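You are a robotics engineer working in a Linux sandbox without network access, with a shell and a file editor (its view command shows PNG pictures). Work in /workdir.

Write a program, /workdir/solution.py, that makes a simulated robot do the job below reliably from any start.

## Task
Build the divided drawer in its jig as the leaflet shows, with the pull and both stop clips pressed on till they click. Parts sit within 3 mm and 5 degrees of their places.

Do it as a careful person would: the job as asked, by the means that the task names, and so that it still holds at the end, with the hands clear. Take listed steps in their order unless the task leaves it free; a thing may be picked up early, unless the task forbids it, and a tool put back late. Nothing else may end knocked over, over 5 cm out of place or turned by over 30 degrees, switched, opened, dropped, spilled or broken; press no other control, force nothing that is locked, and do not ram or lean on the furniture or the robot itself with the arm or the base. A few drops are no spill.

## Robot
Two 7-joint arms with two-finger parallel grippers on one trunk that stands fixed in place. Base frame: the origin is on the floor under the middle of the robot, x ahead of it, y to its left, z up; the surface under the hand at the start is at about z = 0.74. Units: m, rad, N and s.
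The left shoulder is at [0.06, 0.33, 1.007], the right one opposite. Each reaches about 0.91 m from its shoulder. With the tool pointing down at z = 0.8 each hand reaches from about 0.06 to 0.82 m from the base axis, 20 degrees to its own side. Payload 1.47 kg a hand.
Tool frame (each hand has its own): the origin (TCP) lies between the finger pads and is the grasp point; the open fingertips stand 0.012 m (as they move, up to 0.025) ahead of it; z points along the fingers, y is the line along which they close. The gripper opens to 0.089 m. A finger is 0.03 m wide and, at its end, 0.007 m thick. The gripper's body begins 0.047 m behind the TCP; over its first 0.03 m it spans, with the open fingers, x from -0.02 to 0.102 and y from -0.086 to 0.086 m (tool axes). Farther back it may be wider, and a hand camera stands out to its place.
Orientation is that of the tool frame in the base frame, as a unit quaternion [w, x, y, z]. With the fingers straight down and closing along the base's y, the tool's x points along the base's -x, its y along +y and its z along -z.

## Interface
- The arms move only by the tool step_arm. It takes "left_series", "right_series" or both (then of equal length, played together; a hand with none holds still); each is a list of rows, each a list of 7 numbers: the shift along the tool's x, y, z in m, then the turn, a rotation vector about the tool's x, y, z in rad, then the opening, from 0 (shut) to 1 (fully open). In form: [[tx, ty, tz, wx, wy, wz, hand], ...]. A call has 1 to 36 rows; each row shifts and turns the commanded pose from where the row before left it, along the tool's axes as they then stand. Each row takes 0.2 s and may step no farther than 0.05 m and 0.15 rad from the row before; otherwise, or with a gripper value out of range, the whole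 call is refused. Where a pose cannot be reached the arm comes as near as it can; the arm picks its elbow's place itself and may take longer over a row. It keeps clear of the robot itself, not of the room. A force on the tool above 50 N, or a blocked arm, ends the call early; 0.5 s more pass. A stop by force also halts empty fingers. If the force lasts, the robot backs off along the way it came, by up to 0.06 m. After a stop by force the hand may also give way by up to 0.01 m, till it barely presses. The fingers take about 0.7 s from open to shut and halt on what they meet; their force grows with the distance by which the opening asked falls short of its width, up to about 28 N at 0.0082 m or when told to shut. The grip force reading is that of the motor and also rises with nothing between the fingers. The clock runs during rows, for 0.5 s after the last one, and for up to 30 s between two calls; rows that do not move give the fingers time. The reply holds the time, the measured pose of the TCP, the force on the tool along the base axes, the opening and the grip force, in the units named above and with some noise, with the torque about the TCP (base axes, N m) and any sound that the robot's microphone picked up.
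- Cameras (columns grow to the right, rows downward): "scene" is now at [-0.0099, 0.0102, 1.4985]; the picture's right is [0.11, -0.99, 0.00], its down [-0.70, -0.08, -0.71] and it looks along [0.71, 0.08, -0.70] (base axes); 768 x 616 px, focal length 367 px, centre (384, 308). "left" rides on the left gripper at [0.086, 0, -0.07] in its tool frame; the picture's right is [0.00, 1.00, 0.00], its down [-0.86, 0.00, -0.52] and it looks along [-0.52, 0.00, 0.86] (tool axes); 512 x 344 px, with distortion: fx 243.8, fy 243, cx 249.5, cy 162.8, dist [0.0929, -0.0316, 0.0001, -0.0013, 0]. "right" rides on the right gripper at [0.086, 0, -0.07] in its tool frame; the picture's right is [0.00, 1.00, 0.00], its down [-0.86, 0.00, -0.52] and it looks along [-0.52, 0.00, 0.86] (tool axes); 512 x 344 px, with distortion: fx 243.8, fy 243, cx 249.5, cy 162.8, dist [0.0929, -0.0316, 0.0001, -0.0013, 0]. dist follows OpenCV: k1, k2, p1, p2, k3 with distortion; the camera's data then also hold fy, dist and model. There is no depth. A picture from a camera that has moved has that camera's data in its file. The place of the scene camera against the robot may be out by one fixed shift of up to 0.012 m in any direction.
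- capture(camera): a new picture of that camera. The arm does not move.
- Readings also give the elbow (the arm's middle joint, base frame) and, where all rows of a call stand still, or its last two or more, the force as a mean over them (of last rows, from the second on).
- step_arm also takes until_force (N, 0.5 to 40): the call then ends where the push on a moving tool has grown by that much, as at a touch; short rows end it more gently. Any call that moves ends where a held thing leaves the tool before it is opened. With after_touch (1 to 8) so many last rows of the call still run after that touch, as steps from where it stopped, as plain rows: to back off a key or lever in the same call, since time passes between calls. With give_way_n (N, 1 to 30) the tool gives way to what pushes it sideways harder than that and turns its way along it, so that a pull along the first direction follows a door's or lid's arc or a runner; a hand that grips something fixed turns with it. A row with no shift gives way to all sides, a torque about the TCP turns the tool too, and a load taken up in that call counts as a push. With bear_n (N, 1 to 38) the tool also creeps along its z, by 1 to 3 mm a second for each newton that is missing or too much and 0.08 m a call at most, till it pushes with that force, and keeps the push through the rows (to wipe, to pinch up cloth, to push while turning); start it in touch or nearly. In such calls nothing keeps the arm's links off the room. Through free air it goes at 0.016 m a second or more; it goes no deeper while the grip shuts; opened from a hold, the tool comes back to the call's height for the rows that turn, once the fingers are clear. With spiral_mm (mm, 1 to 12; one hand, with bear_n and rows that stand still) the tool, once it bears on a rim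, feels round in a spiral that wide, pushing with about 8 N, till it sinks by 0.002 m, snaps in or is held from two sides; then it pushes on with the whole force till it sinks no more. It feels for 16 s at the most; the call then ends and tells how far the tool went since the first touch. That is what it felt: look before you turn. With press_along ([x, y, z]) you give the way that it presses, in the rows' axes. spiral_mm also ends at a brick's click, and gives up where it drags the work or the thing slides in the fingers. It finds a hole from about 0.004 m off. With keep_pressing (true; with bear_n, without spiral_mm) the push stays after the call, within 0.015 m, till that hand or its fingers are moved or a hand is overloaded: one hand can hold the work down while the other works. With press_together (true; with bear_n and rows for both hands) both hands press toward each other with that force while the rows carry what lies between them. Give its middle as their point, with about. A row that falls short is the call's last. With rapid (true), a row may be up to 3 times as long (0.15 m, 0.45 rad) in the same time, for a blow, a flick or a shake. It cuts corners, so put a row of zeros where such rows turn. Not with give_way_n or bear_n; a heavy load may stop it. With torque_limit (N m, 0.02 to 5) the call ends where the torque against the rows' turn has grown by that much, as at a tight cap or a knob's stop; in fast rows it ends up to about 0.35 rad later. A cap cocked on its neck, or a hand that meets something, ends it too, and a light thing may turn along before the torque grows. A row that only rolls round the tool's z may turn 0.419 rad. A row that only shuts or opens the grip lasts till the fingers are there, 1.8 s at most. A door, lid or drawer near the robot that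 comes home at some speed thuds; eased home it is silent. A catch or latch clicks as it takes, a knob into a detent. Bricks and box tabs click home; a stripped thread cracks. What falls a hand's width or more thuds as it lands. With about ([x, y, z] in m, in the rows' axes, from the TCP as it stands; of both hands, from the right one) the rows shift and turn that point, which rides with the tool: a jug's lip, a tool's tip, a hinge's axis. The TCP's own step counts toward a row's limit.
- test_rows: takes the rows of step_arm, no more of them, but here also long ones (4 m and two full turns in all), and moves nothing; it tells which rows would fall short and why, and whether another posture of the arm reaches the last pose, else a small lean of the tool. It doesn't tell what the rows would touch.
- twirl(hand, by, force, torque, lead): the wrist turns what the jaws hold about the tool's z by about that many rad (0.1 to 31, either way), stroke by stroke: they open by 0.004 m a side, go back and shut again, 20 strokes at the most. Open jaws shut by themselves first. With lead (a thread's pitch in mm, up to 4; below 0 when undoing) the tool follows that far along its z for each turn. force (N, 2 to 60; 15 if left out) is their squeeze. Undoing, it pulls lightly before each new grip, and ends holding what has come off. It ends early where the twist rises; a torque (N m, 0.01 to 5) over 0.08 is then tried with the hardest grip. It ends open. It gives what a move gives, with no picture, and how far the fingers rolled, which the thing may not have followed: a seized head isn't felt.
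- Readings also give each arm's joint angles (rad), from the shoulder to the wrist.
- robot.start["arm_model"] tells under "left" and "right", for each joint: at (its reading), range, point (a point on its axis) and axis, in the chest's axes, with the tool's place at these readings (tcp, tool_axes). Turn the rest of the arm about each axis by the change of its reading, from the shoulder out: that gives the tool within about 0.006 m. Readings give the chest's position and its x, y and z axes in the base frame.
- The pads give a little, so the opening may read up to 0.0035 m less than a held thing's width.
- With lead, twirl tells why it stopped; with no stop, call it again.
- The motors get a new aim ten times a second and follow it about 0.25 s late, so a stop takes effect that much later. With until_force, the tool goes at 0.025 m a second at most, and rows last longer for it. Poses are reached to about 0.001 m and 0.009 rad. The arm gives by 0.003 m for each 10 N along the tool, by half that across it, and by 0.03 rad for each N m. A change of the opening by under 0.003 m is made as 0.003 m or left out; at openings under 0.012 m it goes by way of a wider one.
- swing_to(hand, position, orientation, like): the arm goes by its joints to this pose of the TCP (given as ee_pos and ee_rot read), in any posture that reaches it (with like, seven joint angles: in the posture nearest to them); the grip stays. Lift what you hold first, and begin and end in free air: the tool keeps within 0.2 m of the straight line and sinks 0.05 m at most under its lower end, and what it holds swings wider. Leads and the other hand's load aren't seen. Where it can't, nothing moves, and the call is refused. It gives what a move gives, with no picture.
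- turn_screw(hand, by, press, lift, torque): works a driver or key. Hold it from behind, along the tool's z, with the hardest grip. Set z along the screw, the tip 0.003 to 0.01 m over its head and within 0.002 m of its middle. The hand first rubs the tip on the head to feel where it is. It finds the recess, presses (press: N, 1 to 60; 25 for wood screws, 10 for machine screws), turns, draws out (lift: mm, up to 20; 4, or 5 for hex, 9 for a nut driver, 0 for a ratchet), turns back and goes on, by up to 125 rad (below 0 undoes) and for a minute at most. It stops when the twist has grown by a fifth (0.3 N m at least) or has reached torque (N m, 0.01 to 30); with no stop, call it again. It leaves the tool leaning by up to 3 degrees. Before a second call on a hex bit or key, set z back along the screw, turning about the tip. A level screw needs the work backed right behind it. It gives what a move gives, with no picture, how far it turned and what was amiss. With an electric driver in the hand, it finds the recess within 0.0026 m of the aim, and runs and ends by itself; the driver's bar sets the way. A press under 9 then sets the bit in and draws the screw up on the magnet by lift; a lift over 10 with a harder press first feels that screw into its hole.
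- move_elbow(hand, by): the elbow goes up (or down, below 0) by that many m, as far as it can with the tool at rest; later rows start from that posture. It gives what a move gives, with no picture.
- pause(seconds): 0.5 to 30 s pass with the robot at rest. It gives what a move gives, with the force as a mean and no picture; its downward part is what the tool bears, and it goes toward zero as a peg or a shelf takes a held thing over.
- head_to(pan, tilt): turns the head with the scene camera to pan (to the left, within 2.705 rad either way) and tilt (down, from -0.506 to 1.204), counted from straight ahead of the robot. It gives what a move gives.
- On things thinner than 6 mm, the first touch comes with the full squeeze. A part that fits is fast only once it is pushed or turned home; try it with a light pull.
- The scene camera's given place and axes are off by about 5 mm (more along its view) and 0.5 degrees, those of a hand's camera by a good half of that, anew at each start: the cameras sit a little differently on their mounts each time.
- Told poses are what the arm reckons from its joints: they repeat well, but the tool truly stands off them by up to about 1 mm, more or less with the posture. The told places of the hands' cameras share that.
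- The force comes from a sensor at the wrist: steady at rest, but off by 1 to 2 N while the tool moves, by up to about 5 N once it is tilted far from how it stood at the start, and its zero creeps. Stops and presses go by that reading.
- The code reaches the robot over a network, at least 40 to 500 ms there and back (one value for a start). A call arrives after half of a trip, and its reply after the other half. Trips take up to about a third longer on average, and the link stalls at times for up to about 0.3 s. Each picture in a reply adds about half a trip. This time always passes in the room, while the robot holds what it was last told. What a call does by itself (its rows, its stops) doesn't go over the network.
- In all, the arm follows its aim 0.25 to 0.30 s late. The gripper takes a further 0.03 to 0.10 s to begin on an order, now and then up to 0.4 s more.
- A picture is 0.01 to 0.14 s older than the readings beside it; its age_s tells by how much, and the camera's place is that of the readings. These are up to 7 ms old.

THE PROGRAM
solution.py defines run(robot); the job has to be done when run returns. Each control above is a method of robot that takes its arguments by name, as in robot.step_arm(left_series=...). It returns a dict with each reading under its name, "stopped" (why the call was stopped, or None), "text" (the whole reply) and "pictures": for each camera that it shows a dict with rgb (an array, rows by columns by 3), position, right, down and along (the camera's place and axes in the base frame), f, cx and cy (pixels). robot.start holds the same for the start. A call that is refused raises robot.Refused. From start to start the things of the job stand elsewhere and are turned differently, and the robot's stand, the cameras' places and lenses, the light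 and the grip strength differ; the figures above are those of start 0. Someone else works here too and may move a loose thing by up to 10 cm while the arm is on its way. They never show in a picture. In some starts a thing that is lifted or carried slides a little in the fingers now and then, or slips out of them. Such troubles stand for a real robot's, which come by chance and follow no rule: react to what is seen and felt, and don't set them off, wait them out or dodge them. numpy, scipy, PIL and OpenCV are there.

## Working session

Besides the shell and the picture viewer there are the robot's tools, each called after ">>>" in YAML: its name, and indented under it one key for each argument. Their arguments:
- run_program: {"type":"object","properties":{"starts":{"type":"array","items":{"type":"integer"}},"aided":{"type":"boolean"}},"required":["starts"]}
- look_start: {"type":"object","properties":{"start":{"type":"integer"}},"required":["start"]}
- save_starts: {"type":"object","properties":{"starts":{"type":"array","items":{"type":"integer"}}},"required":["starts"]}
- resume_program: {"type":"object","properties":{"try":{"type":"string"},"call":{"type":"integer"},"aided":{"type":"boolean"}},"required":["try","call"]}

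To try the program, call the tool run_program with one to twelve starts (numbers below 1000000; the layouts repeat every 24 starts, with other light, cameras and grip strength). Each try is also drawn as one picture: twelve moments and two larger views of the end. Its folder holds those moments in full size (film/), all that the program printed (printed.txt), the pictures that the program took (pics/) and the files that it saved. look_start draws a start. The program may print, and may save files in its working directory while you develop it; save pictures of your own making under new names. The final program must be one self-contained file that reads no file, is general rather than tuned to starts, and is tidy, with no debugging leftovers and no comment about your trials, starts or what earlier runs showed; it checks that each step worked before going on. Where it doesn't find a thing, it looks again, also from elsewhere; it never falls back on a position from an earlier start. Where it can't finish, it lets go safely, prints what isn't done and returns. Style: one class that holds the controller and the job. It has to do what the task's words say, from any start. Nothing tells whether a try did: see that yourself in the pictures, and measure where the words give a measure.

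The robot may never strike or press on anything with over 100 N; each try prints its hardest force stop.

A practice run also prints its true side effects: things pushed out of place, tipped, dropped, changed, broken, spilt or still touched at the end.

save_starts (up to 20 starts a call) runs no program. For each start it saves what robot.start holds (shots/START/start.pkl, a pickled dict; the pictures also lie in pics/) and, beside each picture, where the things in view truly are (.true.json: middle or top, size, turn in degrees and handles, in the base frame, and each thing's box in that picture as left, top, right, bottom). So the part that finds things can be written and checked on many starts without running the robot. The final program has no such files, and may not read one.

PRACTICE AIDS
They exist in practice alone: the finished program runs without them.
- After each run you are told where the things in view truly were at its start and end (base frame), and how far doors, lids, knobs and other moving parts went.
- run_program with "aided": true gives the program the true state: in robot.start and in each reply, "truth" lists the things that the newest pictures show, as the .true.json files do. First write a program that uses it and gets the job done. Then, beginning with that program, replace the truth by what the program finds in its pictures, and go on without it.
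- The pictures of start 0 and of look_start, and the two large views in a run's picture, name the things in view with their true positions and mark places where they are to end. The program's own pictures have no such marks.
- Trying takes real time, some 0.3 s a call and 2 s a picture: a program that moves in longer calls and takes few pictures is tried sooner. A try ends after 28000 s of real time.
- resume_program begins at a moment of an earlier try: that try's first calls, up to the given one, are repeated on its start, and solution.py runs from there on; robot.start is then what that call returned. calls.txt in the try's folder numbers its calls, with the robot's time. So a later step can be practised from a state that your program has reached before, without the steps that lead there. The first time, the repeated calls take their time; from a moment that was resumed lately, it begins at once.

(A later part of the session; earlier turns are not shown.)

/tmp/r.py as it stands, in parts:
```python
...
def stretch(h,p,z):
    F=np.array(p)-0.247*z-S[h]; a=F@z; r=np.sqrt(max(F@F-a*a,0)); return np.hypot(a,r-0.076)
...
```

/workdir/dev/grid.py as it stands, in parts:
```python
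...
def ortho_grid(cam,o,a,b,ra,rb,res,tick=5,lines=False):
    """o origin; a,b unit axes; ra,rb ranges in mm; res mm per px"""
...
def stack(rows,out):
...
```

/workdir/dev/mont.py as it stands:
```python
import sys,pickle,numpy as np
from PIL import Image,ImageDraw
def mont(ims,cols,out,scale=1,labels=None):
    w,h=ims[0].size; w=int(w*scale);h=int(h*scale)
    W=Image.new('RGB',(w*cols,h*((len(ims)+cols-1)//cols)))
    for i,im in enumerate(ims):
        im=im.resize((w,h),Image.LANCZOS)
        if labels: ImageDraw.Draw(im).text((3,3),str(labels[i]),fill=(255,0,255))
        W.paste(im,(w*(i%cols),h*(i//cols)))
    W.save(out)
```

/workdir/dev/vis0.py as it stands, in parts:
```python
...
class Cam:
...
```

```bash
cd /workdir; for d in $(ls -d runs/* | tail -4); do echo $d; cat $d/printed.txt | cut -c1-150; done
```

```text
runs/011_start10
back in hand [ 0.   0.2 -0.1] -90.0 0 w 0.016 t 20.9
    0 0 from -0.0 -0.1 to 0.0 0.3 3.3 r [-3  0  1] F [-0.2 -0.1 -1.8] 
   push t28 d [ 0.7 -0.3 -0.2] r [-1  1  1] F [-2.1  1.6  4.2] T [ 0.11  0.11 -0.05] w16.0
front in hand [ 0.   0.  -0.6] -90.0 0 w 0.016 t 43.8
    0 0 from 0.0 0.0 to 0.0 0.3 3.5 r [ 0 -3 -1] F [-0.1 -0.2 -1.9] 
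   push t52 d [ 0.3 -0.1  0.7] r [-1 -4  0] F [-0.3  0.  -2. ] T [ 0.   -0.01  0.02] w16.0 stopped in row 3 (left
lside in hand [ 0.2 -0.4  0.8] 0.0 0 w 0.012 t 69.8
    0 0 from -0.1 -0.2 to 0.5 0.0 53.3 r [-2  0  0] F [-0.2  0.1 -1. ] 
    0 1 from 0.3 0.8 to 0.0 0.8 53.0 r [-2 -2 -2] F [ 0.1 -1.  -0.1] 
    0 2 from -0.2 2.4 to 0.1 1.2 54.5 r [-6  0  0] F [-0.4 -1.8 -2. ] STOP
    0 3 from 0.2 2.7 to 0.5 1.7 56.5 r [-4  0 -2] F [-0.3 -1.4 -1. ] STOP
    0 -1 from -0.4 -1.1 to -0.5 -0.3 53.2 r [ 0 -2  0] F [ 0.   0.1 -1. ] 
    0 -2 from 0.3 -2.2 to 0.5 -1.7 58.3 r [ 0 -8 -4] F [-0.4  0.1 -1.4] STOP
    0 -3 from -0.1 -3.0 to -0.3 -2.4 57.1 r [4 0 0] F [ 0.2  1.7 -0.5] STOP
    1 0 from 1.3 0.0 to 1.5 0.1 52.9 r [ 2  2 -2] F [-0.7  0.2 -0.8] 
    2 0 from 2.3 -0.1 to 2.6 0.3 60.4 r [ 2 -6 -4] F [-0.3 -0.3 -0.3] STOP
    3 0 from 2.9 -0.4 to 3.1 -0.1 60.3 r [ 2 -8 -6] F [-0.5 -0.5  0.6] STOP
    -1 0 from -0.6 -0.0 to -0.6 0.4 52.2 r [ 2 -4 -4] F [ 0.   0.2 -1.1] 
    -2 0 from -2.3 0.1 to -1.3 0.2 59.6 r [ 4  2 -6] F [0.3 0.3 0.1] STOP
    -3 0 from -2.7 -0.3 to -2.8 -0.3 60.2 r [-4  6  2] F [-0.3 -0.3  0.7] STOP
    0 0 from 0.4 0.2 to 0.8 0.1 53.3 r [4 2 2] F [-0.5 -0.2 -0.7] 
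   push t160 d [ 0.7  0.5 -0.4] r [4 2 2] F [-0.3  0.  -0.2] T [-0.03 -0.2  -0.02] w12.0 stopped in row 20 (rig
rside in hand [ 0.2 -0.2 -0.3] -180.0 0 w 0.012 t 178.8
    0 0 from 0.4 0.2 to -0.1 0.3 53.3 r [2 2 0] F [-0.1  0.  -0.9] 
   push t188 d [ 0.8  0.1 -0.3] r [2 2 0] F [-0.5 -0.2 -0.8] T [ 0.03 -0.09  0.  ] w12.0 stopped in row 19 (rig
rshort in hand [0.2 0.4 0.8] 0.0 0 w 0.0081 t 201.3
    0 0 from 0.5 0.2 to 0.3 0.2 53.1 r [2 2 0] F [-0.9  0.  -0.2] 
   push t211 d [ 0.6  0.4 -0.4] r [0 0 0] F [-0.7 -0.5  0.3] T [ 0.01 -0.1  -0.01] w8.1 stopped in row 19 (rig
lshort in hand [-0.1  0.5  0.1] 0.0 0 w 0.0081 t 229.4
    0 0 from -0.1 -0.3 to -0.3 0.4 53.4 r [2 0 2] F [ 0.1 -0.3  0. ] 
   push t239 d [ 0.1 -0.3 -0.3] r [0 0 2] F [-2.   2.   6.5] T [ 0.05  0.4  -0.1 ] w8.1
long1 in hand [-1.1 -0.9 -0.6] -90.0 0 w 0.0081 t 254.4
    0 0 from 0.3 0.2 to 0.1 0.5 53.4 r [-1 -1  0] F [-0.2 -0.3 -0.5] 
   push t264 d [0.1 0.1 0.4] r [-3  0  0] F [-0.4 -0.3  0.7] T [-0.06  0.   -0.05] w8.1 stopped in row 19 (lef
long2 in hand [-0.5  0.1  0.2] -90.0 0 w 0.0081 t 279.4
    0 0 from -0.4 -0.0 to -0.5 0.4 52.7 r [-1 -1  3] F [ 0.2 -0.3 -0.3] 
   push t288 d [ 0.6 -1.1 -0.2] r [-1 -1  3] F [-1.7  1.7  6.1] T [0.1  0.09 0.  ] w8.1
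runs/011_start20
back in hand [0.4 0.8 0. ] -90.0 0 w 0.0161 t 19.6
    0 0 from 0.0 0.4 to 0.1 0.0 2.6 r [0 3 0] F [ 0.1 -0.2 -1.9] 
   push t28 d [ 0.5 -0.1 -0.1] r [0 3 0] F [-2.6  1.3  3.8] T [0.06 0.08 0.01] w16.1
front in hand [ 0.4 -0.6 -0.2] -90.0 0 w 0.0161 t 44.3
    0 0 from -0.3 0.5 to -0.1 0.2 3.3 r [-3  0  3] F [ 0.1  0.2 -2.2] 
   push t56 d [-0.1 -0.1  0.3] r [0 3 1] F [ 0.1 -0.1 -2. ] T [0.02 0.02 0.01] w16.1 stopped in row 3 (left
lside in hand [ 0.  -0.2  0.4] 0.0 0 w 0.0119 t 76.0
    0 0 from -0.6 0.1 to -1.0 0.1 52.8 r [-2  0 -2] F [ 0.1 -0.1 -0.4] 
   push t90 d [-0.1  0.5  0.4] r [ 0  0 -2] F [-1.7 -1.4  5.3] T [-0.15  0.11  0.04] w11.9
rside in hand [-1.   0.1 -0.3] -180.0 0 w 0.0119 t 112.3
    0 0 from 0.1 -0.2 to 0.4 -0.2 53.3 r [0 2 4] F [ 0.   0.2 -0.5] 
   push t122 d [0.6 0.1 0. ] r [0 0 4] F [-2.1 -0.4  5.3] T [-0.11  0.04 -0.01] w11.9
rshort in hand [-0.5  0.2  0.1] 0.0 0 w 0.008 t 137.1
    0 0 from -0.4 0.1 to -0.2 0.2 53.4 r [0 0 0] F [-0.4 -0.1 -0.1] 
   push t147 d [0.6 0.4 0.3] r [ 0 -2  0] F [-2.3 -1.3  6. ] T [-0.05  0.06  0.01] w8.0
lshort in hand [ 0.4  0.6 -0.3] 0.0 0 w 0.008 t 170.9
    0 0 from 0.1 -0.2 to 0.3 -0.5 53.4 r [ 4 -2  2] F [ 0.2  0.5 -0.2] 
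   push t183 d [ 0.  -0.4  0.5] r [ 4 -2  2] F [ 0.3  0.  -0.2] T [-0.01  0.04  0.01] w8.0 stopped in row 19 (lef
long1 in hand [ 0.3 -0.6  0. ] -90.0 0 w 0.008 t 199.4
    0 0 from -0.5 -0.0 to -0.4 -0.2 53.6 r [-3  0  0] F [ 0.1  0.2 -0.7] 
    0 1 from -0.4 0.8 to -0.4 0.6 52.9 r [-3  0  0] F [ 0.   0.  -0.8] 
    0 2 from -0.3 2.0 to -0.2 1.5 58.7 r [-1  4  0] F [-2.   0.2 -0.8] STOP
    0 3 from -0.3 3.2 to -0.6 3.5 61.2 r [-3  0  0] F [ 0.1  0.2 -0.1] STOP
    0 -1 from 0.5 -0.6 to -0.2 -0.8 53.0 r [ 1 -4  0] F [ 0.2  0.2 -0.9] 
    0 -2 from -0.0 -2.1 to -0.2 -1.9 53.2 r [ 1 -4  0] F [ 0.2 -0.1 -0.9] 
    0 -3 from 0.1 -3.2 to 0.5 -2.5 55.9 r [ 3 -6  0] F [ 1.7  0.1 -1.3] STOP
    1 0 from 0.7 -0.2 to 0.2 -0.3 53.0 r [ 1 -4  0] F [ 0.   0.  -0.7] 
    2 0 from 2.4 0.4 to 1.4 0.5 56.9 r [10  4  0] F [ 0.2 -1.   0. ] STOP
    3 0 from 2.6 0.0 to 2.3 0.3 58.5 r [ 3  3 -3] F [ 0.3 -0.7 -0.1] STOP
    -1 0 from -0.9 -0.3 to -1.0 -0.3 52.4 r [1 4 0] F [ 0.1  0.3 -0.6] 
    -2 0 from -2.4 -0.2 to -1.8 -0.0 57.5 r [ 1  4 -3] F [ 0.   0.3 -0.6] STOP
    -3 0 from -3.0 -0.1 to -3.0 0.1 59.2 r [-6  0  6] F [0.2 1.1 0. ] STOP
    0 0 from -0.1 -0.2 to -0.4 -0.4 53.2 r [-3  0  3] F [ 0.   0.1 -0.4] 
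   push t300 d [ 0.1 -0.7  0.3] r [-3  0  3] F [0.1 0.3 0.1] T [-0.03  0.01 -0.01] w8.0 stopped in row 19 (lef
long2 in hand [-0.7 -0.3 -1. ] -90.0 0 w 0.008 t 320.1
    0 0 from 0.1 -0.1 to 0.6 -0.0 53.2 r [ 1 -1  0] F [-0.1  0.2 -0.5] 
   push t333 d [ 0.3 -0.6  0.1] r [ 1 -1  0] F [0.  0.6 0. ] T [-0.12 -0.02  0.02] w8.0 stopped in row 19 (lef
runs/011_start3
back in hand [0.6 1.1 0.1] -90.0 0 w 0.016 t 18.4
    0 0 from 0.1 -0.2 to -0.3 -0.2 11.2 r [ 3 -3 -3] F [-0.2 -1.  -1. ] STOP
    0 1 from -0.3 1.5 to -0.8 0.8 13.2 r [-1 -1 -1] F [-0.2 -0.1 -1.8] STOP
    0 -1 from -0.1 -1.2 to -0.7 -2.3 11.2 r [1 4 3] F [ 0.2 -2.1 -0.4] STOP
    1 0 from 1.0 0.3 to 0.5 0.1 12.5 r [0 6 3] F [-0.4  0.  -2. ] STOP
    -1 0 from -0.6 0.4 to -0.9 0.1 12.5 r [-1  4  3] F [-0.5 -0.2 -1.7] STOP
    1 1 from 1.4 1.2 to 1.0 1.2 13.3 r [-1 -1  0] F [-0.5 -0.1 -1.6] STOP
    -1 -1 from -1.0 -1.1 to -0.9 -0.8 3.1 r [-1 -4  3] F [-0.1  0.  -2.2] 
   push t62 d [-0.6 -1.   0.3] r [-1 -4  3] F [-0.1  0.1 -1.8] T [ 0.   -0.01 -0.01] w16.0 stopped in row 3 (left
front in hand [ 0.  -0.6 -0.2] -90.0 1 w 0.016 t 76.2
    0 0 from 0.3 0.2 to 0.2 0.3 5.3 r [0 3 3] F [ 0.  -0.1 -1.9] STOP
    0 1 from 0.4 1.0 to 0.6 0.4 5.6 r [0 3 3] F [-0.6 -0.2 -1.9] STOP
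    0 -1 from -0.2 -1.0 to -0.1 -0.2 2.7 r [0 3 3] F [ 0.   0.  -1.7] 
   push t99 d [-0.4 -0.1  0.2] r [0 3 3] F [-0.2  0.1 -0.5] T [-0.07 -0.01 -0.1 ] w16.0 stopped in row 3 (left
lside in hand [ 0.4 -1.1 -0.7] 0.0 1 w 0.0122 t 119.1
    0 0 from -0.1 -0.0 to -0.0 -0.1 52.5 r [-2  0  0] F [ 0.5  0.2 -0.7] 
   push t132 d [0.4 1.  0.6] r [0 2 2] F [-0.3 -0.6  4.1] T [-0.06 -0.13 -0.09] w12.2
rside in hand [-1.1 -0.5 -0.1] 180.0 0 w 0.0122 t 153.3
    0 0 from -0.2 0.0 to 0.3 0.0 53.9 r [ 0 -2  0] F [1.  0.5 0. ] 
   push t163 d [ 0.5  0.2 -0.2] r [ 2 -8  0] F [1.  0.  1.4] T [-0.02  0.14  0.01] w12.2 stopped in row 19 (rig
rshort in hand [ 0.8 -0.8 -7. ] 0.0 0 w 0.008 t 176.1
    0 0 from 0.1 0.3 to 0.4 -0.0 52.7 r [2 4 0] F [0.2 0.2 0.1] 
   push t186 d [ 0.4  0.7 -0.5] r [2 0 0] F [-1.6 -1.2  5.3] T [-0.03 -0.34 -0.07] w8.0
lshort in hand [1.3 0.7 0. ] 0.0 0 w 0.008 t 209.1
    0 0 from 0.2 0.2 to 0.0 0.0 53.5 r [ 2  2 -2] F [-0.4 -0.2 -0.1] 
   push t219 d [ 0.3 -0.5  0.1] r [ 2  4 -2] F [-0.5 -0.4  0. ] T [ 0.08 -0.06 -0.02] w8.0 stopped in row 19 (lef
long1 in hand [ 0.2  0.1 -0.1] -90.0 0 w 0.008 t 234.6
    0 0 from 0.4 -0.0 to 0.1 -0.3 53.1 r [0 0 3] F [-0.3 -0.4 -0.3] 
   push t244 d [ 0.2 -0.1  0. ] r [3 0 3] F [-0.6 -0.5  0.4] T [ 0.17 -0.04 -0.02] w8.0 stopped in row 19 (lef
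long2 in hand [1.1 0.5 0.1] -90.0 0 w 0.008 t 258.6
    0 0 from -0.4 0.4 to 0.1 0.2 52.6 r [0 3 3] F [-0.2 -0.4 -0.4] 
   push t271 d [ 0.1 -0.5 -0.2] r [0 0 3] F [-0.3 -0.2  0.7] T [ 0.14 -0.02  0.  ] w8.0 stopped in row 19 (lef
runs/011_start6
back in hand [ 0.2 -0.9 -0.5] -90.0 0 w 0.0159 t 20.0
    0 0 from -0.3 -0.0 to 0.4 0.8 11.0 r [-1 -1  3] F [-0.5  0.2 -1. ] STOP
    0 1 from -0.3 1.2 to -0.3 1.3 12.5 r [ 1 -1  3] F [ 0.1 -0.1 -2. ] STOP
    0 -1 from -0.4 -1.0 to -0.0 -0.6 11.3 r [-3  0  0] F [ 0.2  0.2 -1.8] STOP
    1 0 from 1.1 0.2 to 1.1 0.6 3.2 r [-3  0  0] F [ 0.   0.2 -1.9] 
   push t50 d [ 0.7  0.7 -0.1] r [ 4 -1  0] F [-2.   0.8  3.7] T [0.22 0.11 0.07] w15.9
front in hand [0.1 0.4 0.4] -90.0 0 w 0.0159 t 65.3
    0 0 from 0.2 -0.0 to 0.3 0.1 2.8 r [-3  0  3] F [ 0.   0.1 -1.8] 
   push t73 d [ 0.5 -0.1  0.2] r [-3  0  3] F [ 0.2  0.  -2.1] T [0.   0.02 0.  ] w15.9 stopped in row 3 (left
lside in hand [-0.5  0.3  0.4] 0.0 0 w 0.012 t 92.2
    0 0 from 0.0 0.0 to 0.5 0.0 53.4 r [ 0  2 -2] F [ 0.1 -0.1 -0.9] 
   push t103 d [ 0.5  0.5 -0.4] r [ 0  0 -2] F [-1.1 -1.4  4.2] T [-0.04  0.04 -0.01] w12.0
rside in hand [0.1 0.1 0.9] 180.0 0 w 0.012 t 122.1
    0 0 from -0.2 0.3 to 0.2 0.5 53.3 r [ 2  0 -2] F [ 0.  -0.2 -0.7] 
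   push t133 d [ 0.6  0.2 -0.3] r [ 2 -2 -2] F [-0.4 -0.9  4.6] T [-0.05  0.17 -0.01] w12.0
rshort in hand [0.  0.  0.4] 0.0 0 w 0.0081 t 146.6
    0 0 from -0.4 0.1 to -0.1 -0.0 53.3 r [ 2 -2 -2] F [ 0.   0.1 -0.4] 
   push t157 d [0.1 0.4 0.2] r [ 2 -2 -2] F [-0.1 -0.2  0.6] T [ 0.02 -0.15 -0.01] w8.1 stopped in row 19 (rig
lshort in hand [ 0.3  0.  -0.1] 0.0 0 w 0.0081 t 175.0
    0 0 from 0.3 -0.5 to 0.2 0.1 53.3 r [0 4 0] F [ 0.2  0.  -0.1] 
    0 1 from 0.0 1.1 to 0.2 0.7 53.1 r [0 4 0] F [-0.1  0.  -0.2] 
    0 2 from 0.2 1.7 to 0.2 1.6 53.2 r [0 4 2] F [ 0.4 -0.7 -0.4] 
    0 3 from 0.3 2.6 to 0.7 1.8 57.8 r [0 4 0] F [ 0.6 -1.4  0.2] STOP
    0 -1 from 0.3 -1.0 to 0.5 -0.8 58.1 r [0 4 0] F [ 0.   0.4 -0.3] STOP
    0 -2 from -0.1 -2.1 to 0.2 -0.9 58.5 r [2 4 0] F [ 0.4  1.1 -0.3] STOP
    0 -3 from 0.1 -3.5 to 0.2 -3.6 61.2 r [0 4 0] F [0.1 0.  0.1] STOP
    1 0 from 0.8 0.1 to 0.1 0.3 52.8 r [0 4 0] F [ 0.1 -0.1 -0.2] 
    2 0 from 1.6 0.3 to 1.6 0.0 52.7 r [0 4 0] F [-0.2 -0.1  0. ] 
    3 0 from 2.5 0.0 to 2.1 0.3 53.3 r [0 4 0] F [-0.2 -0.1 -0.1] 
    -1 0 from -0.9 -0.5 to -0.1 -0.4 53.3 r [0 4 0] F [-0.2  0.2 -0.6] 
    -2 0 from -1.6 -0.3 to -1.6 -0.4 52.7 r [0 4 0] F [ 0.3  0.1 -0.2] 
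    -3 0 from -3.5 0.4 to -3.2 0.3 60.9 r [0 8 0] F [-0.2  0.1  0.8] STOP
    0 0 from 0.5 0.1 to 0.8 0.0 53.8 r [0 4 0] F [ 0.2  0.1 -0.5] 
   push t268 d [ 0.9 -0.5  0.3] r [0 0 0] F [-0.1  0.4  0.2] T [-0.05 -0.02 -0.01] w8.1 stopped in row 20 (lef
long1 in hand [-0.5 -1.1  0.4] -90.0 0 w 0.0081 t 284.1
    0 0 from -0.1 0.1 to 0.0 0.0 53.2 r [0 3 3] F [ 0.1 -0.2 -0.7] 
   push t294 d [ 0.1 -0.5  0.1] r [0 0 3] F [-1.9  1.5  6.4] T [ 0.07  0.08 -0.01] w8.1
long2 in hand [ 0.4 -0.1  0.3] -90.0 0 w 0.0081 t 313.0
    0 0 from 0.3 0.2 to -0.1 0.3 53.1 r [-1 -1  0] F [ 0.3  0.  -0.6] 
   push t324 d [ 0.6 -0.2  0.2] r [-1 -1  3] F [0.  0.1 0.1] T [-0.15  0.01  0.  ] w8.1 stopped in row 19 (lef
```

```bash
cd /workdir; df -h /workdir | tail -1; python3 -c "
import sys; sys.path.insert(0,'dev')
from mont import *
ims=[Image.open(f'shots/{i}/pics/000_scene.png').convert('RGB') for i in (0,1,5,8,9,10,13,17,22)]
mont(ims,3,'dev/a.png',0.75,[0,1,5,8,9,10,13,17,22])"
```

```text
/dev/vda        252G  1.6G   80G   2% /
```

View /workdir/dev/a.png

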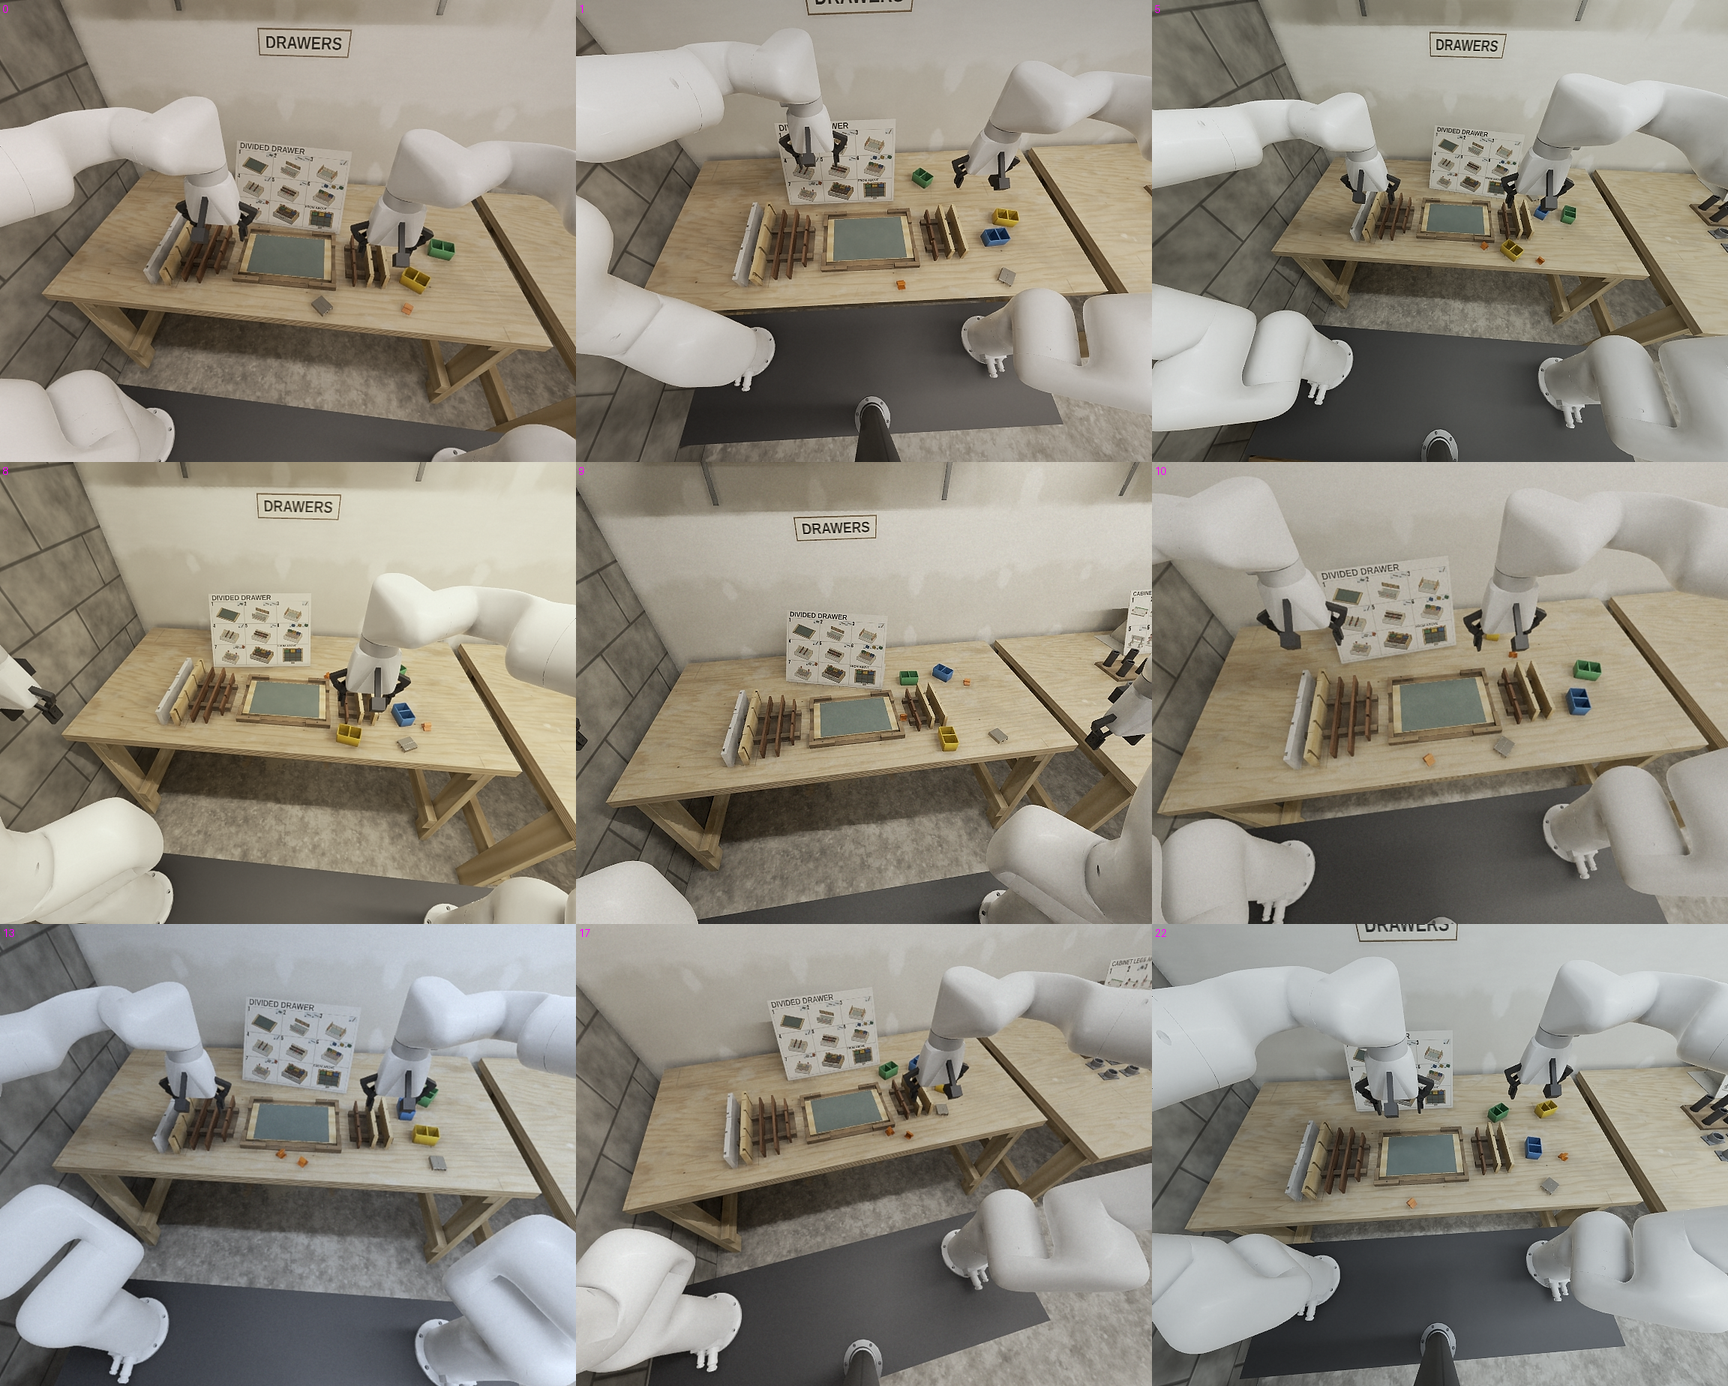

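```bash
cd /workdir; cat > dev/t.py <<'EOF'
import sys; sys.path.insert(0,'dev')
from vis0 import *; from grid import *
p=pickle.load(open('runs/005_start1/pics.pkl','rb')); q=pickle.load(open('runs/010_start1/pics.pkl','rb'))
cal=np.load('dev/cal005.npy')[:6]
a=ortho_grid(Cam(p[5],cal),(0.41,-0.02,0.762),(0,1,0),(1,0,0),(170,400),(-130,130),0.45,10)
b=ortho_grid(Cam(p[12]),(0.41,-0.02,0.762),(0,1,0),(1,0,0),(-370,-140),(-130,130),0.45,10)
c=ortho_grid(Cam(p[10],cal),(0.41,-0.02+0.445,0.74),(1,0,0),(0,0,-1),(-130,130),(-80,20),0.35,10)
stack([[a,b],[c]],'dev/a.png')
EOF
python3 dev/t.py
```

```text
(no output)
```

View /workdir/dev/a.png

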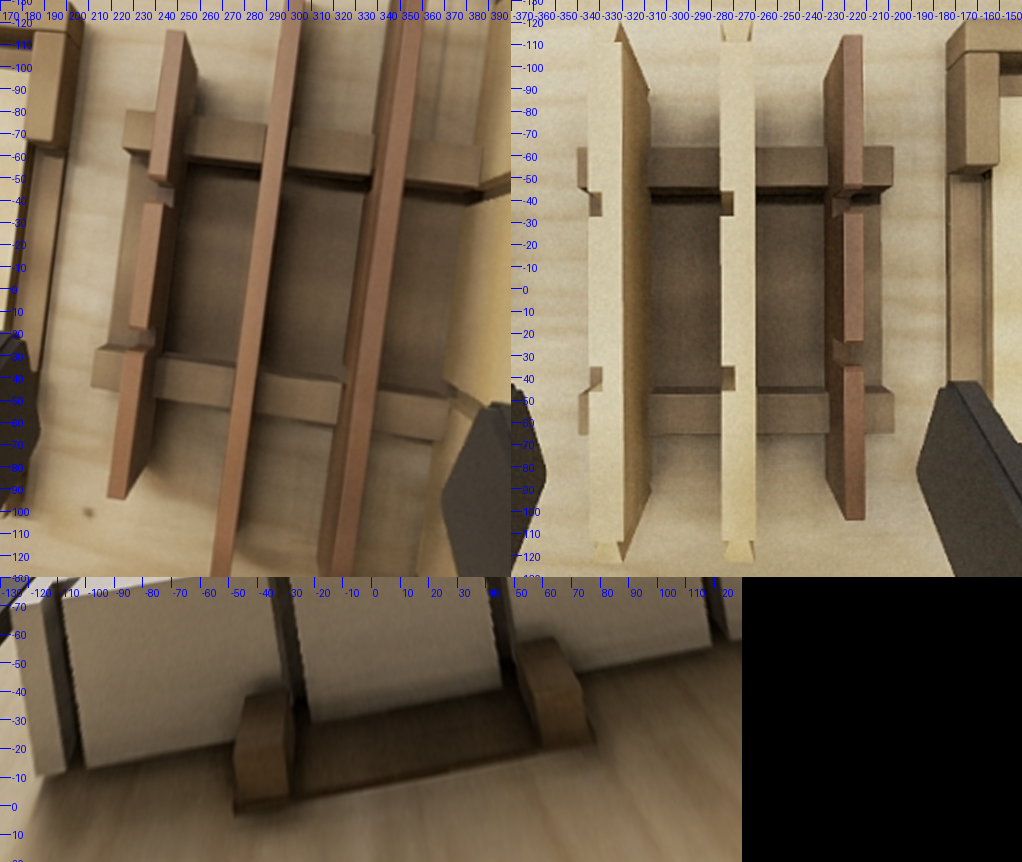

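```bash
mkdir -p /workdir/src; cd /workdir; cat > src/a_head.py <<'EOF'
"""Builds the divided drawer in its jig, with two arms, three cameras and the sense of touch.

Poses are 4 x 4 matrices in the base frame and lengths are metres, except in the tables of boxes,
which are in millimetres. A part's frame has its origin in the middle of its foot, x along its
length and z up. The jig's frame lies on the bench under the middle of the drawer, x to the back.
"""
import itertools
from types import SimpleNamespace as Record

import cv2
import numpy as np
from numpy.linalg import inv, norm
from scipy import ndimage
from scipy.optimize import least_squares
from scipy.spatial.transform import Rotation

MM = 0.001
HANDS = ("left", "right")
FULL_OPENING = 0.0888

# Boxes are (x from, x to, y from, y to, z from, z to) and count for both signs of x.
# A shape is its solid boxes less its hollow ones.
WALL = [(0, 150, -8, 8, 0, 68)]
WALL_SLOTS = [(39.1, 47.9, 0, 8, 0, 68), (129.3, 138.7, 4, 8, 0, 68), (128.3, 139.7, 0, 4, 0, 68)]
SHAPES = {
    "bottom": ([(0, 105, -150, 150, 0, 7), (0, 89, -150, 150, 0, 13.5)], []),
    "felt": ([(0, 88.2, -127, 127, 5, 13.7)], []),
    "front": (WALL, WALL_SLOTS + [(0, 25.5, -8, 8, 65, 68)]),
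    "back": (WALL, WALL_SLOTS + [(76.5, 101.5, -8, 8, 65, 68)]),
    "side": ([(0, 89, -6, 6, 0, 61), (89, 92.7, -4.4, 4.4, 0, 61), (92.7, 96.5, -5.3, 5.3, 0, 61)],
             [(27.1, 35.9, 1.2, 6, 0, 61)]),
    "short divider": ([(0, 96, -4, 4, 0, 42)], [(26.75, 36.25, -4, 4, 20, 42)]),
    "long divider": ([(0, 132, -4, 4, 0, 42)], [(38.75, 48.25, -4, 4, 0, 22)]),
    "bin": ([(0, 38, -25, 25, 0, 44)], [(2, 35.5, -22.5, 22.5, 2.5, 44)]),
    "pull": ([(0, 25, -21, 21, 0, 14)], [(0, 25, 1.5, 18, 0, 11), (0, 25, -18, -1.5, 0, 11)]),
    "clip": ([(0, 12, -11.5, 11.5, 0, 14), (0, 12, -4, 4, 14, 28)], [(0, 12, -8.5, 8.5, 0, 11)]),
    "jig": ([(0, 121, -166, 166, 0, 5), (56, 121, 151, 166, 0, 21), (56, 121, -166, -151, 0, 21),
             (106, 121, 81, 166, 0, 21), (106, 121, -166, -81, 0, 21)], []),
    "rack": ([(0, 70, -26, 26, -4, 0), (41, 70, -26, 26, 0, 19)], []),
    "leaflet": ([(0, 215, -4, 12, 0, 310)], []),
}
PANELS = ("front", "back", "side", "short divider", "long divider")
SYMMETRIC = ("short divider", "long divider", "bin", "clip")

# The leaflet's steps: name, shape, colour, place in the jig (mm, mm, mm, degrees), and how far
# the part has to go down (mm) from where it first meets the others.
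STEPS = [
    ("back", "back", "pale", (97, 0, 7, 90), 14),
    ("front", "front", "white", (-97, 0, 7, -90), 14),
    ("left side", "side", "pale", (0, 134, 13.7, 180), 61.3),
    ("right side", "side", "pale", (0, -134, 13.7, 0), 61.3),
    ("right short divider", "short divider", "brown", (0, -43.5, 13.7, 0), 61.3),
    ("left short divider", "short divider", "brown", (0, 43.5, 13.7, 0), 61.3),
    ("far long divider", "long divider", "brown", (31.5, 0, 13.7, 90), 61.3),
    ("near long divider", "long divider", "brown", (-31.5, 0, 13.7, 90), 61.3),
    ("green bin", "bin", "green", (62.2, 87.7, 13.7, 90), 61.3),
    ("yellow bin", "bin", "yellow", (62.2, 0, 13.7, 90), 61.3),
    ("blue bin", "bin", "blue", (62.2, -87.7, 13.7, 90), 61.3),
    ("pull", "pull", "grey", (-106.75, 0, 61, -90), 14),
    ("left clip", "clip", "orange", (97, 89, 61, 90), 14),
    ("right clip", "clip", "orange", (97, -89, 61, 90), 14),
]

# What lies behind the fingers, in the tool's frame: palm, body, wrist, plug, camera and its stalk.
HAND_BODY = [(-25, 35, -55, 55, -60, -44), (-41, 41, -55, 55, -150, -58), (-41, 41, -41, 41, -240, -150),
             (-60, -40, -21, 21, -121, -77), (69, 113, -24, 24, -100, -63), (40, 70, -12, 12, -135, -85)]
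TRUNK = [(-90, 30, -55, 55, 0, 1600), (-20, 140, 250, 410, 0, 1100), (-20, 140, -410, -250, 0, 1100)]


def shift(x=0.0, y=0.0, z=0.0):
    pose = np.eye(4)
    pose[:3, 3] = x, y, z
    return pose


def twist(vector):
    pose = np.eye(4)
    pose[:3, :3] = cv2.Rodrigues(np.asarray(vector, float))[0]
    return pose


def turn(axis, degrees):
    return twist(np.eye(3)["xyz".index(axis)] * np.radians(degrees))


def rotation_vector(pose):
    return Rotation.from_matrix(pose[:3, :3]).as_rotvec()


def carry(pose, points):
    return points @ np.swapaxes(pose[..., :3, :3], -1, -2) + pose[..., None, :3, 3]


def heading(pose):
    return np.degrees(np.arctan2(pose[1, 0], pose[0, 0]))


class DrawerBuilder:
EOF
cat > src/b_shape.py <<'EOF'
    # ------------------------------------------------------------------ shapes and room

    @staticmethod
    def box_skin(boxes, spacing):
        """Points all over the faces of boxes."""
        points = []
        for box in boxes:
            lines = [np.linspace(a, b, int((b - a) / spacing) + 2) for a, b in box.reshape(3, 2)]
            grid = np.stack(np.meshgrid(*lines, indexing="ij"), -1).reshape(-1, 3)
            points.append(grid[((grid == box[0::2]) | (grid == box[1::2])).any(1)])
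        return np.vstack(points)

    def make_shape(self, solid, hollow):
        """The boxes that fill a shape, points on its skin, and points along its edges."""
        solid, hollow = ([np.array(box) * MM for a, b, *rest in boxes for box in ((a, b, *rest), (-b, -a, *rest))]
                         for boxes in (solid, hollow))
        cuts = [np.unique([box[2 * k:2 * k + 2] for box in solid + hollow]) for k in range(3)]
        middles = np.stack(np.meshgrid(*[(c[1:] + c[:-1]) / 2 for c in cuts], indexing="ij"), -1)
        filled = np.zeros(middles.shape[:3], bool)
        for boxes, value in ((solid, True), (hollow, False)):
            for box in boxes:
                filled[((middles > box[0::2]) & (middles < box[1::2])).all(-1)] = value
        cells = []
        for j, k in np.ndindex(filled.shape[1:]):
            for run, in ndimage.find_objects(ndimage.label(filled[:, j, k])[0]):
                cells.append([*cuts[0][[run.start, run.stop]], *cuts[1][j:j + 2], *cuts[2][k:k + 2]])
        edges = []
        for axis in range(3):
            first, second = (axis + 1) % 3, (axis + 2) % 3
            padded = np.pad(filled.transpose(axis, first, second), ((0, 0), (1, 1), (1, 1))).astype(int)
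            count = padded[:, 1:, 1:] + padded[:, :-1, 1:] + padded[:, 1:, :-1] + padded[:, :-1, :-1]
            for j, k in np.ndindex(count.shape[1:]):
                for run, in ndimage.find_objects(ndimage.label(count[:, j, k] % 2)[0]):
                    start, end = cuts[axis][[run.start, run.stop]]
                    pieces = int(np.ceil(np.sqrt((end - start) / MM) * 1.5))
                    for place in start + (np.arange(pieces) + 0.75) / (pieces + 0.5) * (end - start):
                        edges.append([np.roll([place, cuts[first][j], cuts[second][k]], axis), np.eye(3)[axis]])
        cells, edges = np.array(cells), np.array(edges)
        low, high = cells[:, 0::2].min(0), cells[:, 1::2].max(0)
        return Record(cells=cells, skin=self.box_skin(cells, 0.014), points=edges[:, 0], along=edges[:, 1],
                      size=high - low, middle=(low + high) / 2)

    @staticmethod
    def fingertip(opening):
        """How far the fingertips stand ahead of the TCP."""
        return np.sqrt(0.055 ** 2 - (opening / 2 - 0.009) ** 2) - 0.0299

    def finger_boxes(self, opening):
        tip, half = self.fingertip(opening) / MM, opening / 2 / MM
        boxes = [(-15.6, 15.6, half, half + 7, tip - 38, tip), (-9.5, 9.5, half, half + 13, tip - 40, tip - 9),
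                 (-10, 10, half, half + 19, tip - 60, tip - 37), (-10, 10, half, half + 33, -45, -25),
                 (-12, 12, 10, min(half + 52, 87), -60, -32)]
        return np.array([box for a, b, c, d, e, f in boxes for box in ((a, b, c, d, e, f), (a, b, -d, -c, e, f))]) * MM

    def hand_skin(self, opening):
        key = round(opening / MM)
        if key not in self.skins:
            self.skins[key] = np.vstack([self.box_skin(self.finger_boxes(key * MM), 0.008),
                                         self.box_skin(np.array(HAND_BODY) * MM, 0.014)])
        return self.skins[key]

    def things(self):
        """All that stands on the bench, as far as it is known."""
        return [thing for thing in self.fixtures + self.parts if thing.pose is not None and thing.hand is None]

    def gaps(self, points, things, reach=0.06):
        """Each point's distance from the bench or the nearest thing, up to reach."""
        gaps = np.minimum(points[:, 2] - self.bench, reach)
        for thing in things:
            shape = self.shapes[thing.kind]
            local = carry(inv(thing.pose), points)
            near = (np.abs(local - shape.middle) < shape.size / 2 + reach).all(1)
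            if near.any():
                outside = np.maximum(shape.cells[:, 0::2] - local[near, None], local[near, None] - shape.cells[:, 1::2])
                gaps[near] = np.minimum(gaps[near], norm(np.maximum(outside, 0), axis=2).min(1))
        return gaps

    def is_clear(self, hand, joints, tool, points, things, margin):
        """Whether the forearm, and these points that ride with the tool, keep off the things."""
        pivots = self.forward(hand, joints)[1]
        arm = np.vstack([np.linspace(pivots[3], pivots[4], 8), pivots[6]])
        return (self.gaps(carry(tool, points), things, 2 * margin).min() >= margin
                and self.gaps(arm, things, 0.07).min() >= 0.06)

EOF
cat > src/c_arm.py <<'EOF'
    # ------------------------------------------------------------------ kinematics

    def read_arm(self, hand):
        start = self.robot.start
        model = start["arm_model"][hand]
        chest = shift(*start["chest position"])
        chest[:3, :3] = np.transpose(start["chest axes"])
        tool = shift(*model["tcp"])
        tool[:3, :3] = Rotation.from_matrix(np.transpose(model["tool_axes"])).as_matrix()
        tool = chest @ tool
        points, axes = carry(chest, np.array(model["point"])), np.array(model["axis"]) @ chest[:3, :3].T
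        wrist = carry(inv(tool), points)[4]
        return Record(at=np.array(model["at"]), limits=np.transpose(model["range"]) + [[0.09], [-0.09]], tool=tool,
                      points=points, axes=axes / norm(axes, axis=1, keepdims=True), shoulder=points[0],
                      length=-wrist[2], offset=norm(wrist[:2]),
                      span=norm(points[3] - points[0]) + norm(points[4] - points[3]) - 0.011)

    def forward(self, hand, joints):
        """The tool's pose, and a point on each joint's axis and its direction."""
        arm = self.arms[hand]
        spin, offset, points, axes = np.eye(3), np.zeros(3), np.empty((7, 3)), np.empty((7, 3))
        for k in range(7):
            points[k], axes[k] = spin @ arm.points[k] + offset, spin @ arm.axes[k]
            spin = spin @ cv2.Rodrigues(arm.axes[k] * (joints[k] - arm.at[k]))[0]
            offset = points[k] - spin @ arm.points[k]
        whole = shift(*offset)
        whole[:3, :3] = spin
        return whole @ arm.tool, points, axes

    def slack(self, hand, tool):
        """How much farther the arm could comfortably stretch."""
        arm = self.arms[hand]
        flange = tool[:3, 3] - arm.length * tool[:3, 2] - arm.shoulder
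        ahead = flange @ tool[:3, 2]
        return arm.span - np.hypot(ahead, norm(flange - ahead * tool[:3, 2]) - arm.offset)

    def solve(self, hand, tool, seed=None):
        """Joint angles for a pose with the elbow as upright as may be, or None."""
        arm = self.arms[hand]
        low, high = arm.limits
        if self.slack(hand, tool) < -0.003:
            return None
        if seed is None:
            flange = tool[:3, 3] - arm.length * tool[:3, 2] - arm.shoulder
            seed = np.array([-np.arctan2(flange[1], flange[0]), 0.3, 0, 1.5, 0, 1, 0])
            rest = inv(self.forward(hand, seed)[0]) @ tool
            seed[6] = -np.arctan2(rest[1, 0] - rest[0, 1], rest[0, 0] + rest[1, 1])
        joints = np.clip(seed, low, high)
        for _ in range(60):
            now, points, axes = self.forward(hand, joints)
            error = np.r_[tool[:3, 3] - now[:3, 3], 0.3 * rotation_vector(tool @ inv(now)), -0.003 * joints[2]]
            slopes = np.vstack([np.cross(axes, now[:3, 3] - points).T, 0.3 * axes.T, 0.003 * np.eye(7)[2]])
            for _ in range(2):
                step = np.linalg.solve(slopes.T @ slopes + 1e-5 * np.eye(7), slopes.T @ error)
                slopes[:, ((joints <= low) & (step < 0)) | ((joints >= high) & (step > 0))] = 0
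            joints = np.clip(joints + step / max(1, np.abs(step).max() / 0.3), low, high)
            if np.abs(step).max() < 0.002:
                break
        easy = abs(joints[2]) < 0.9 and abs(joints[4]) < 2 and 0.2 < joints[5] < 2.4
        return joints if easy and norm(error[:6]) < MM else None

EOF
cat > src/e_plan.py <<'EOF'
    # ------------------------------------------------------------------ planning

    def overhead(self, hand, tool, points):
        """A pose above the tool's, drawn in till it can be reached, that clears a whole drawer."""
        lowest = carry(tool, points)[:, 2].min()
        pose = shift(z=max(0.0, self.bench + 0.105 - lowest)) @ tool
        inward = (self.arms[hand].shoulder - pose[:3, 3]) * [1, 1, 0]
        while self.slack(hand, pose) < 0 and norm(pose[:3, 3] - tool[:3, 3]) < 0.3:
            pose = shift(*inward / norm(inward) * 0.005) @ pose
        return pose

    def access(self, hand, tool, grasp, part, rise, things):
        """Joint angles for a pose, if the hand can come down to it and go up again, loaded or not."""
        above = shift(z=rise) @ tool
        if min(self.slack(hand, tool), self.slack(hand, above)) < 0:
            return None
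        opened, shut = self.hand_skin(grasp.opening), self.hand_skin(grasp.width)
        others = [thing for thing in things if thing.name != part.name]
        if (self.gaps(carry(tool, opened), things, 0.004).min() < 0.0018
                or self.gaps(carry(tool, shut), others, 0.004).min() < 0.0012):
            return None
        joints = self.solve(hand, tool)
        if joints is None or not self.is_clear(hand, joints, tool, opened, things, 0.0018):
            return None
        loaded = np.vstack([opened, carry(inv(grasp.pose), self.shapes[part.kind].skin)])
        top = self.overhead(hand, above, loaded)
        raised = self.solve(hand, top, joints)
        if raised is None or np.abs(raised - joints).max() > 0.9:
            return None
        for share in (0.3, 0.6, 1):
            pose = shift(*(top - above)[:3, 3] * share) @ above
            if not self.is_clear(hand, raised, pose, loaded, others, 0.005):
                return None
        return joints

    def grasp_pose(self, facing, lean, offset, top, depth, width):
        """A tool pose with the camera toward `facing` and the pads `depth` below `top`, their middle at `offset`."""
        angle, tip = np.radians(abs(lean)), self.fingertip(width)
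        corner = tip * np.sin(angle) - 0.0156 * np.cos(angle)
        middle = corner + (min(0.0312 * np.cos(angle), depth / np.tan(angle + 1e-9)) - depth * np.tan(angle)) / 2
        height = top - depth + tip * np.cos(angle) + 0.0156 * np.sin(angle)
        return turn("z", facing) @ shift(offset - np.sign(lean) * middle, 0, height) @ turn("y", 180 - lean) @ turn("z", 180)

    def grasps(self, part, pose):
        """Ways to take a part that rests at this pose, the easiest first."""
        shape = self.shapes[part.kind]
        level = shift(*pose[:3, 3]) @ turn("z", heading(pose))
        outline = carry(inv(level) @ pose, shape.skin)
        low, high = outline.min(0), outline.max(0)
        base = inv(pose) @ level @ shift(*(low + high)[:2] / 2, low[2])
        length, breadth, top = high - low
        leans = (0, 10, 20, 30, 40, 45)
        # Each kind: facing, width, spare opening, depths, leans, offsets, skews, and whether it suits the drawer.
        if part.kind in PANELS:
            kinds = [(0, breadth, 0.016, (0.031, 0.021), leans, (0, 0.02, 0.04, 0.06, 0.088), (0,), True)]
        elif part.kind == "clip" and pose[2, 2] > 0.9:
            kinds = [(90, length, 0.012, (0.0122,), leans + (50, 55), (0,), (0,), True)]
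        elif part.kind == "clip":
            kinds = [(90, length, spare, (top - 0.0022, top - 0.007), leans + (50, 55, 60), (0,), skews, False)
                     for spare, skews in ((0.012, (0,)), (0.008, (0,)), (0.022, (-20, 20)))]
        else:
            depths = (min(0.03, top - 0.0022),)
            kinds = [(facing, width, min(0.014 + abs(skew) * MM, FULL_OPENING - width), depths, leans + (55,), (0,),
                      (skew,), part.kind == "pull" and facing == skew == 0)
                     for facing, width in ((0, breadth), (90, length)) for skew in (0, -15, 15, -25, 25)]
            if part.kind == "bin":
                kinds.append((90, 0.004, 0.014, (0.026, 0.019), leans[:-1], (0,), (0,), True))
        found = []
        for facing, width, spare, depths, leans, offsets, skews, final in kinds:
            for flip, depth, lean, offset, skew in itertools.product(
                    (0, 180), depths, leans, sorted({*offsets, *np.negative(offsets)}), skews):
                if abs(offset) < length / 2 - 0.03 or offset == 0:
                    held = base @ self.grasp_pose(facing + flip, lean, offset, top, depth, width)
                    cost = lean / 40 + abs(offset) / 0.04 + (depths[0] - depth) / 0.012 + abs(skew) / 10 - spare / 0.01
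                    found.append(Record(pose=held, approach=base @ turn("z", skew) @ inv(base) @ held, width=width,
                                        opening=width + spare, cost=cost, final=final))
        return sorted(found, key=lambda grasp: grasp.cost)

    def seats(self, part):
        """Poses in which the part may be let go in the drawer; a far wall may be set in aslant."""
        flips = (0, 180) if part.kind in SYMMETRIC else (0,)
        seats = [Record(pose=self.jig.pose @ part.place @ turn("z", flip), slant=0, cost=0) for flip in flips]
        if part.kind == "back":
            heel = self.jig.pose @ part.place @ shift(y=0.0072)
            seats += [Record(pose=heel @ turn("x", -slant) @ shift(y=-0.008), slant=slant, cost=1 + slant / 4)
                      for slant in range(4, 19, 2)]
        return seats

    def picks(self, part, pose, things):
        """A test, with a memory, of whether a hand can take the part from this pose."""
        known = {}
        there = things + [Record(name=part.name, kind=part.kind, pose=pose)]
        rise = 0.03 if part.kind in PANELS else 0.04

        def test(hand, grasp):
            if (hand, id(grasp)) not in known:
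                known[hand, id(grasp)] = self.access(hand, pose @ grasp.approach, grasp, part, rise, there)
            return known[hand, id(grasp)]
        return test

    def best_move(self, part, grasps, goals, rise, pick, things):
        """The cheapest choice of hand, grasp and goal that works at both ends."""
        best = None
        for grasp, goal in sorted(itertools.product(grasps, goals), key=lambda pair: pair[0].cost + pair[1].cost):
            if best and grasp.cost + goal.cost >= best.cost:
                break
            tool = goal.pose @ grasp.pose
            for hand in HANDS:
                if self.slack(hand, tool) < 0 or pick(hand, grasp) is None:
                    continue
                joints = self.access(hand, tool, grasp, part, rise, things)
                if joints is not None:
                    ends = np.array([pick(hand, grasp), joints])
                    cost = (grasp.cost + goal.cost + 0.1 * np.ptp(ends[:, 6]) + 0.5 * np.abs(ends[:, 2]).sum()
                            + 0.6 * np.maximum(1.1 - ends[:, 3], 0).sum())
                    if best is None or cost < best.cost:
                        best = Record(hand=hand, grasp=grasp, goal=goal, cost=cost, rise=rise, final=False)
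        return best

    def final_move(self, part, pose, things):
        if pose[2, 2] < 0.9:
            return None
        grasps = [grasp for grasp in self.grasps(part, pose) if grasp.final]
        move = self.best_move(part, grasps, self.seats(part), part.drop + 0.008, self.picks(part, pose, things), things)
        if move:
            move.final = True
        return move

    def resting(self, kind, place, yaw, roll):
        """The pose of a part that touches the bench with its middle over a place."""
        shape = self.shapes[kind]
        pose = turn("z", yaw) @ turn("x", roll) @ shift(*-shape.middle)
        return shift(place[0], place[1], self.bench - carry(pose, shape.skin)[:, 2].min()) @ pose

    def free_places(self, part, pose, things):
        """Places on the bare bench with room for the part, the handiest first."""
        room = norm(self.shapes[part.kind].size[:2]) / 2
        places = self.bare[self.bare[:, 3] > room + 0.015, :3]
        gaps = self.gaps(places + [0, 0, 0.1], [], 0.1)
        for height in (0.004, 0.03):
            gaps = np.minimum(gaps, [self.gaps(places + [0, 0, height], [], 1) * 0 + 1][0])
        return places

EOF
echo
```

```text
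(no output)
```

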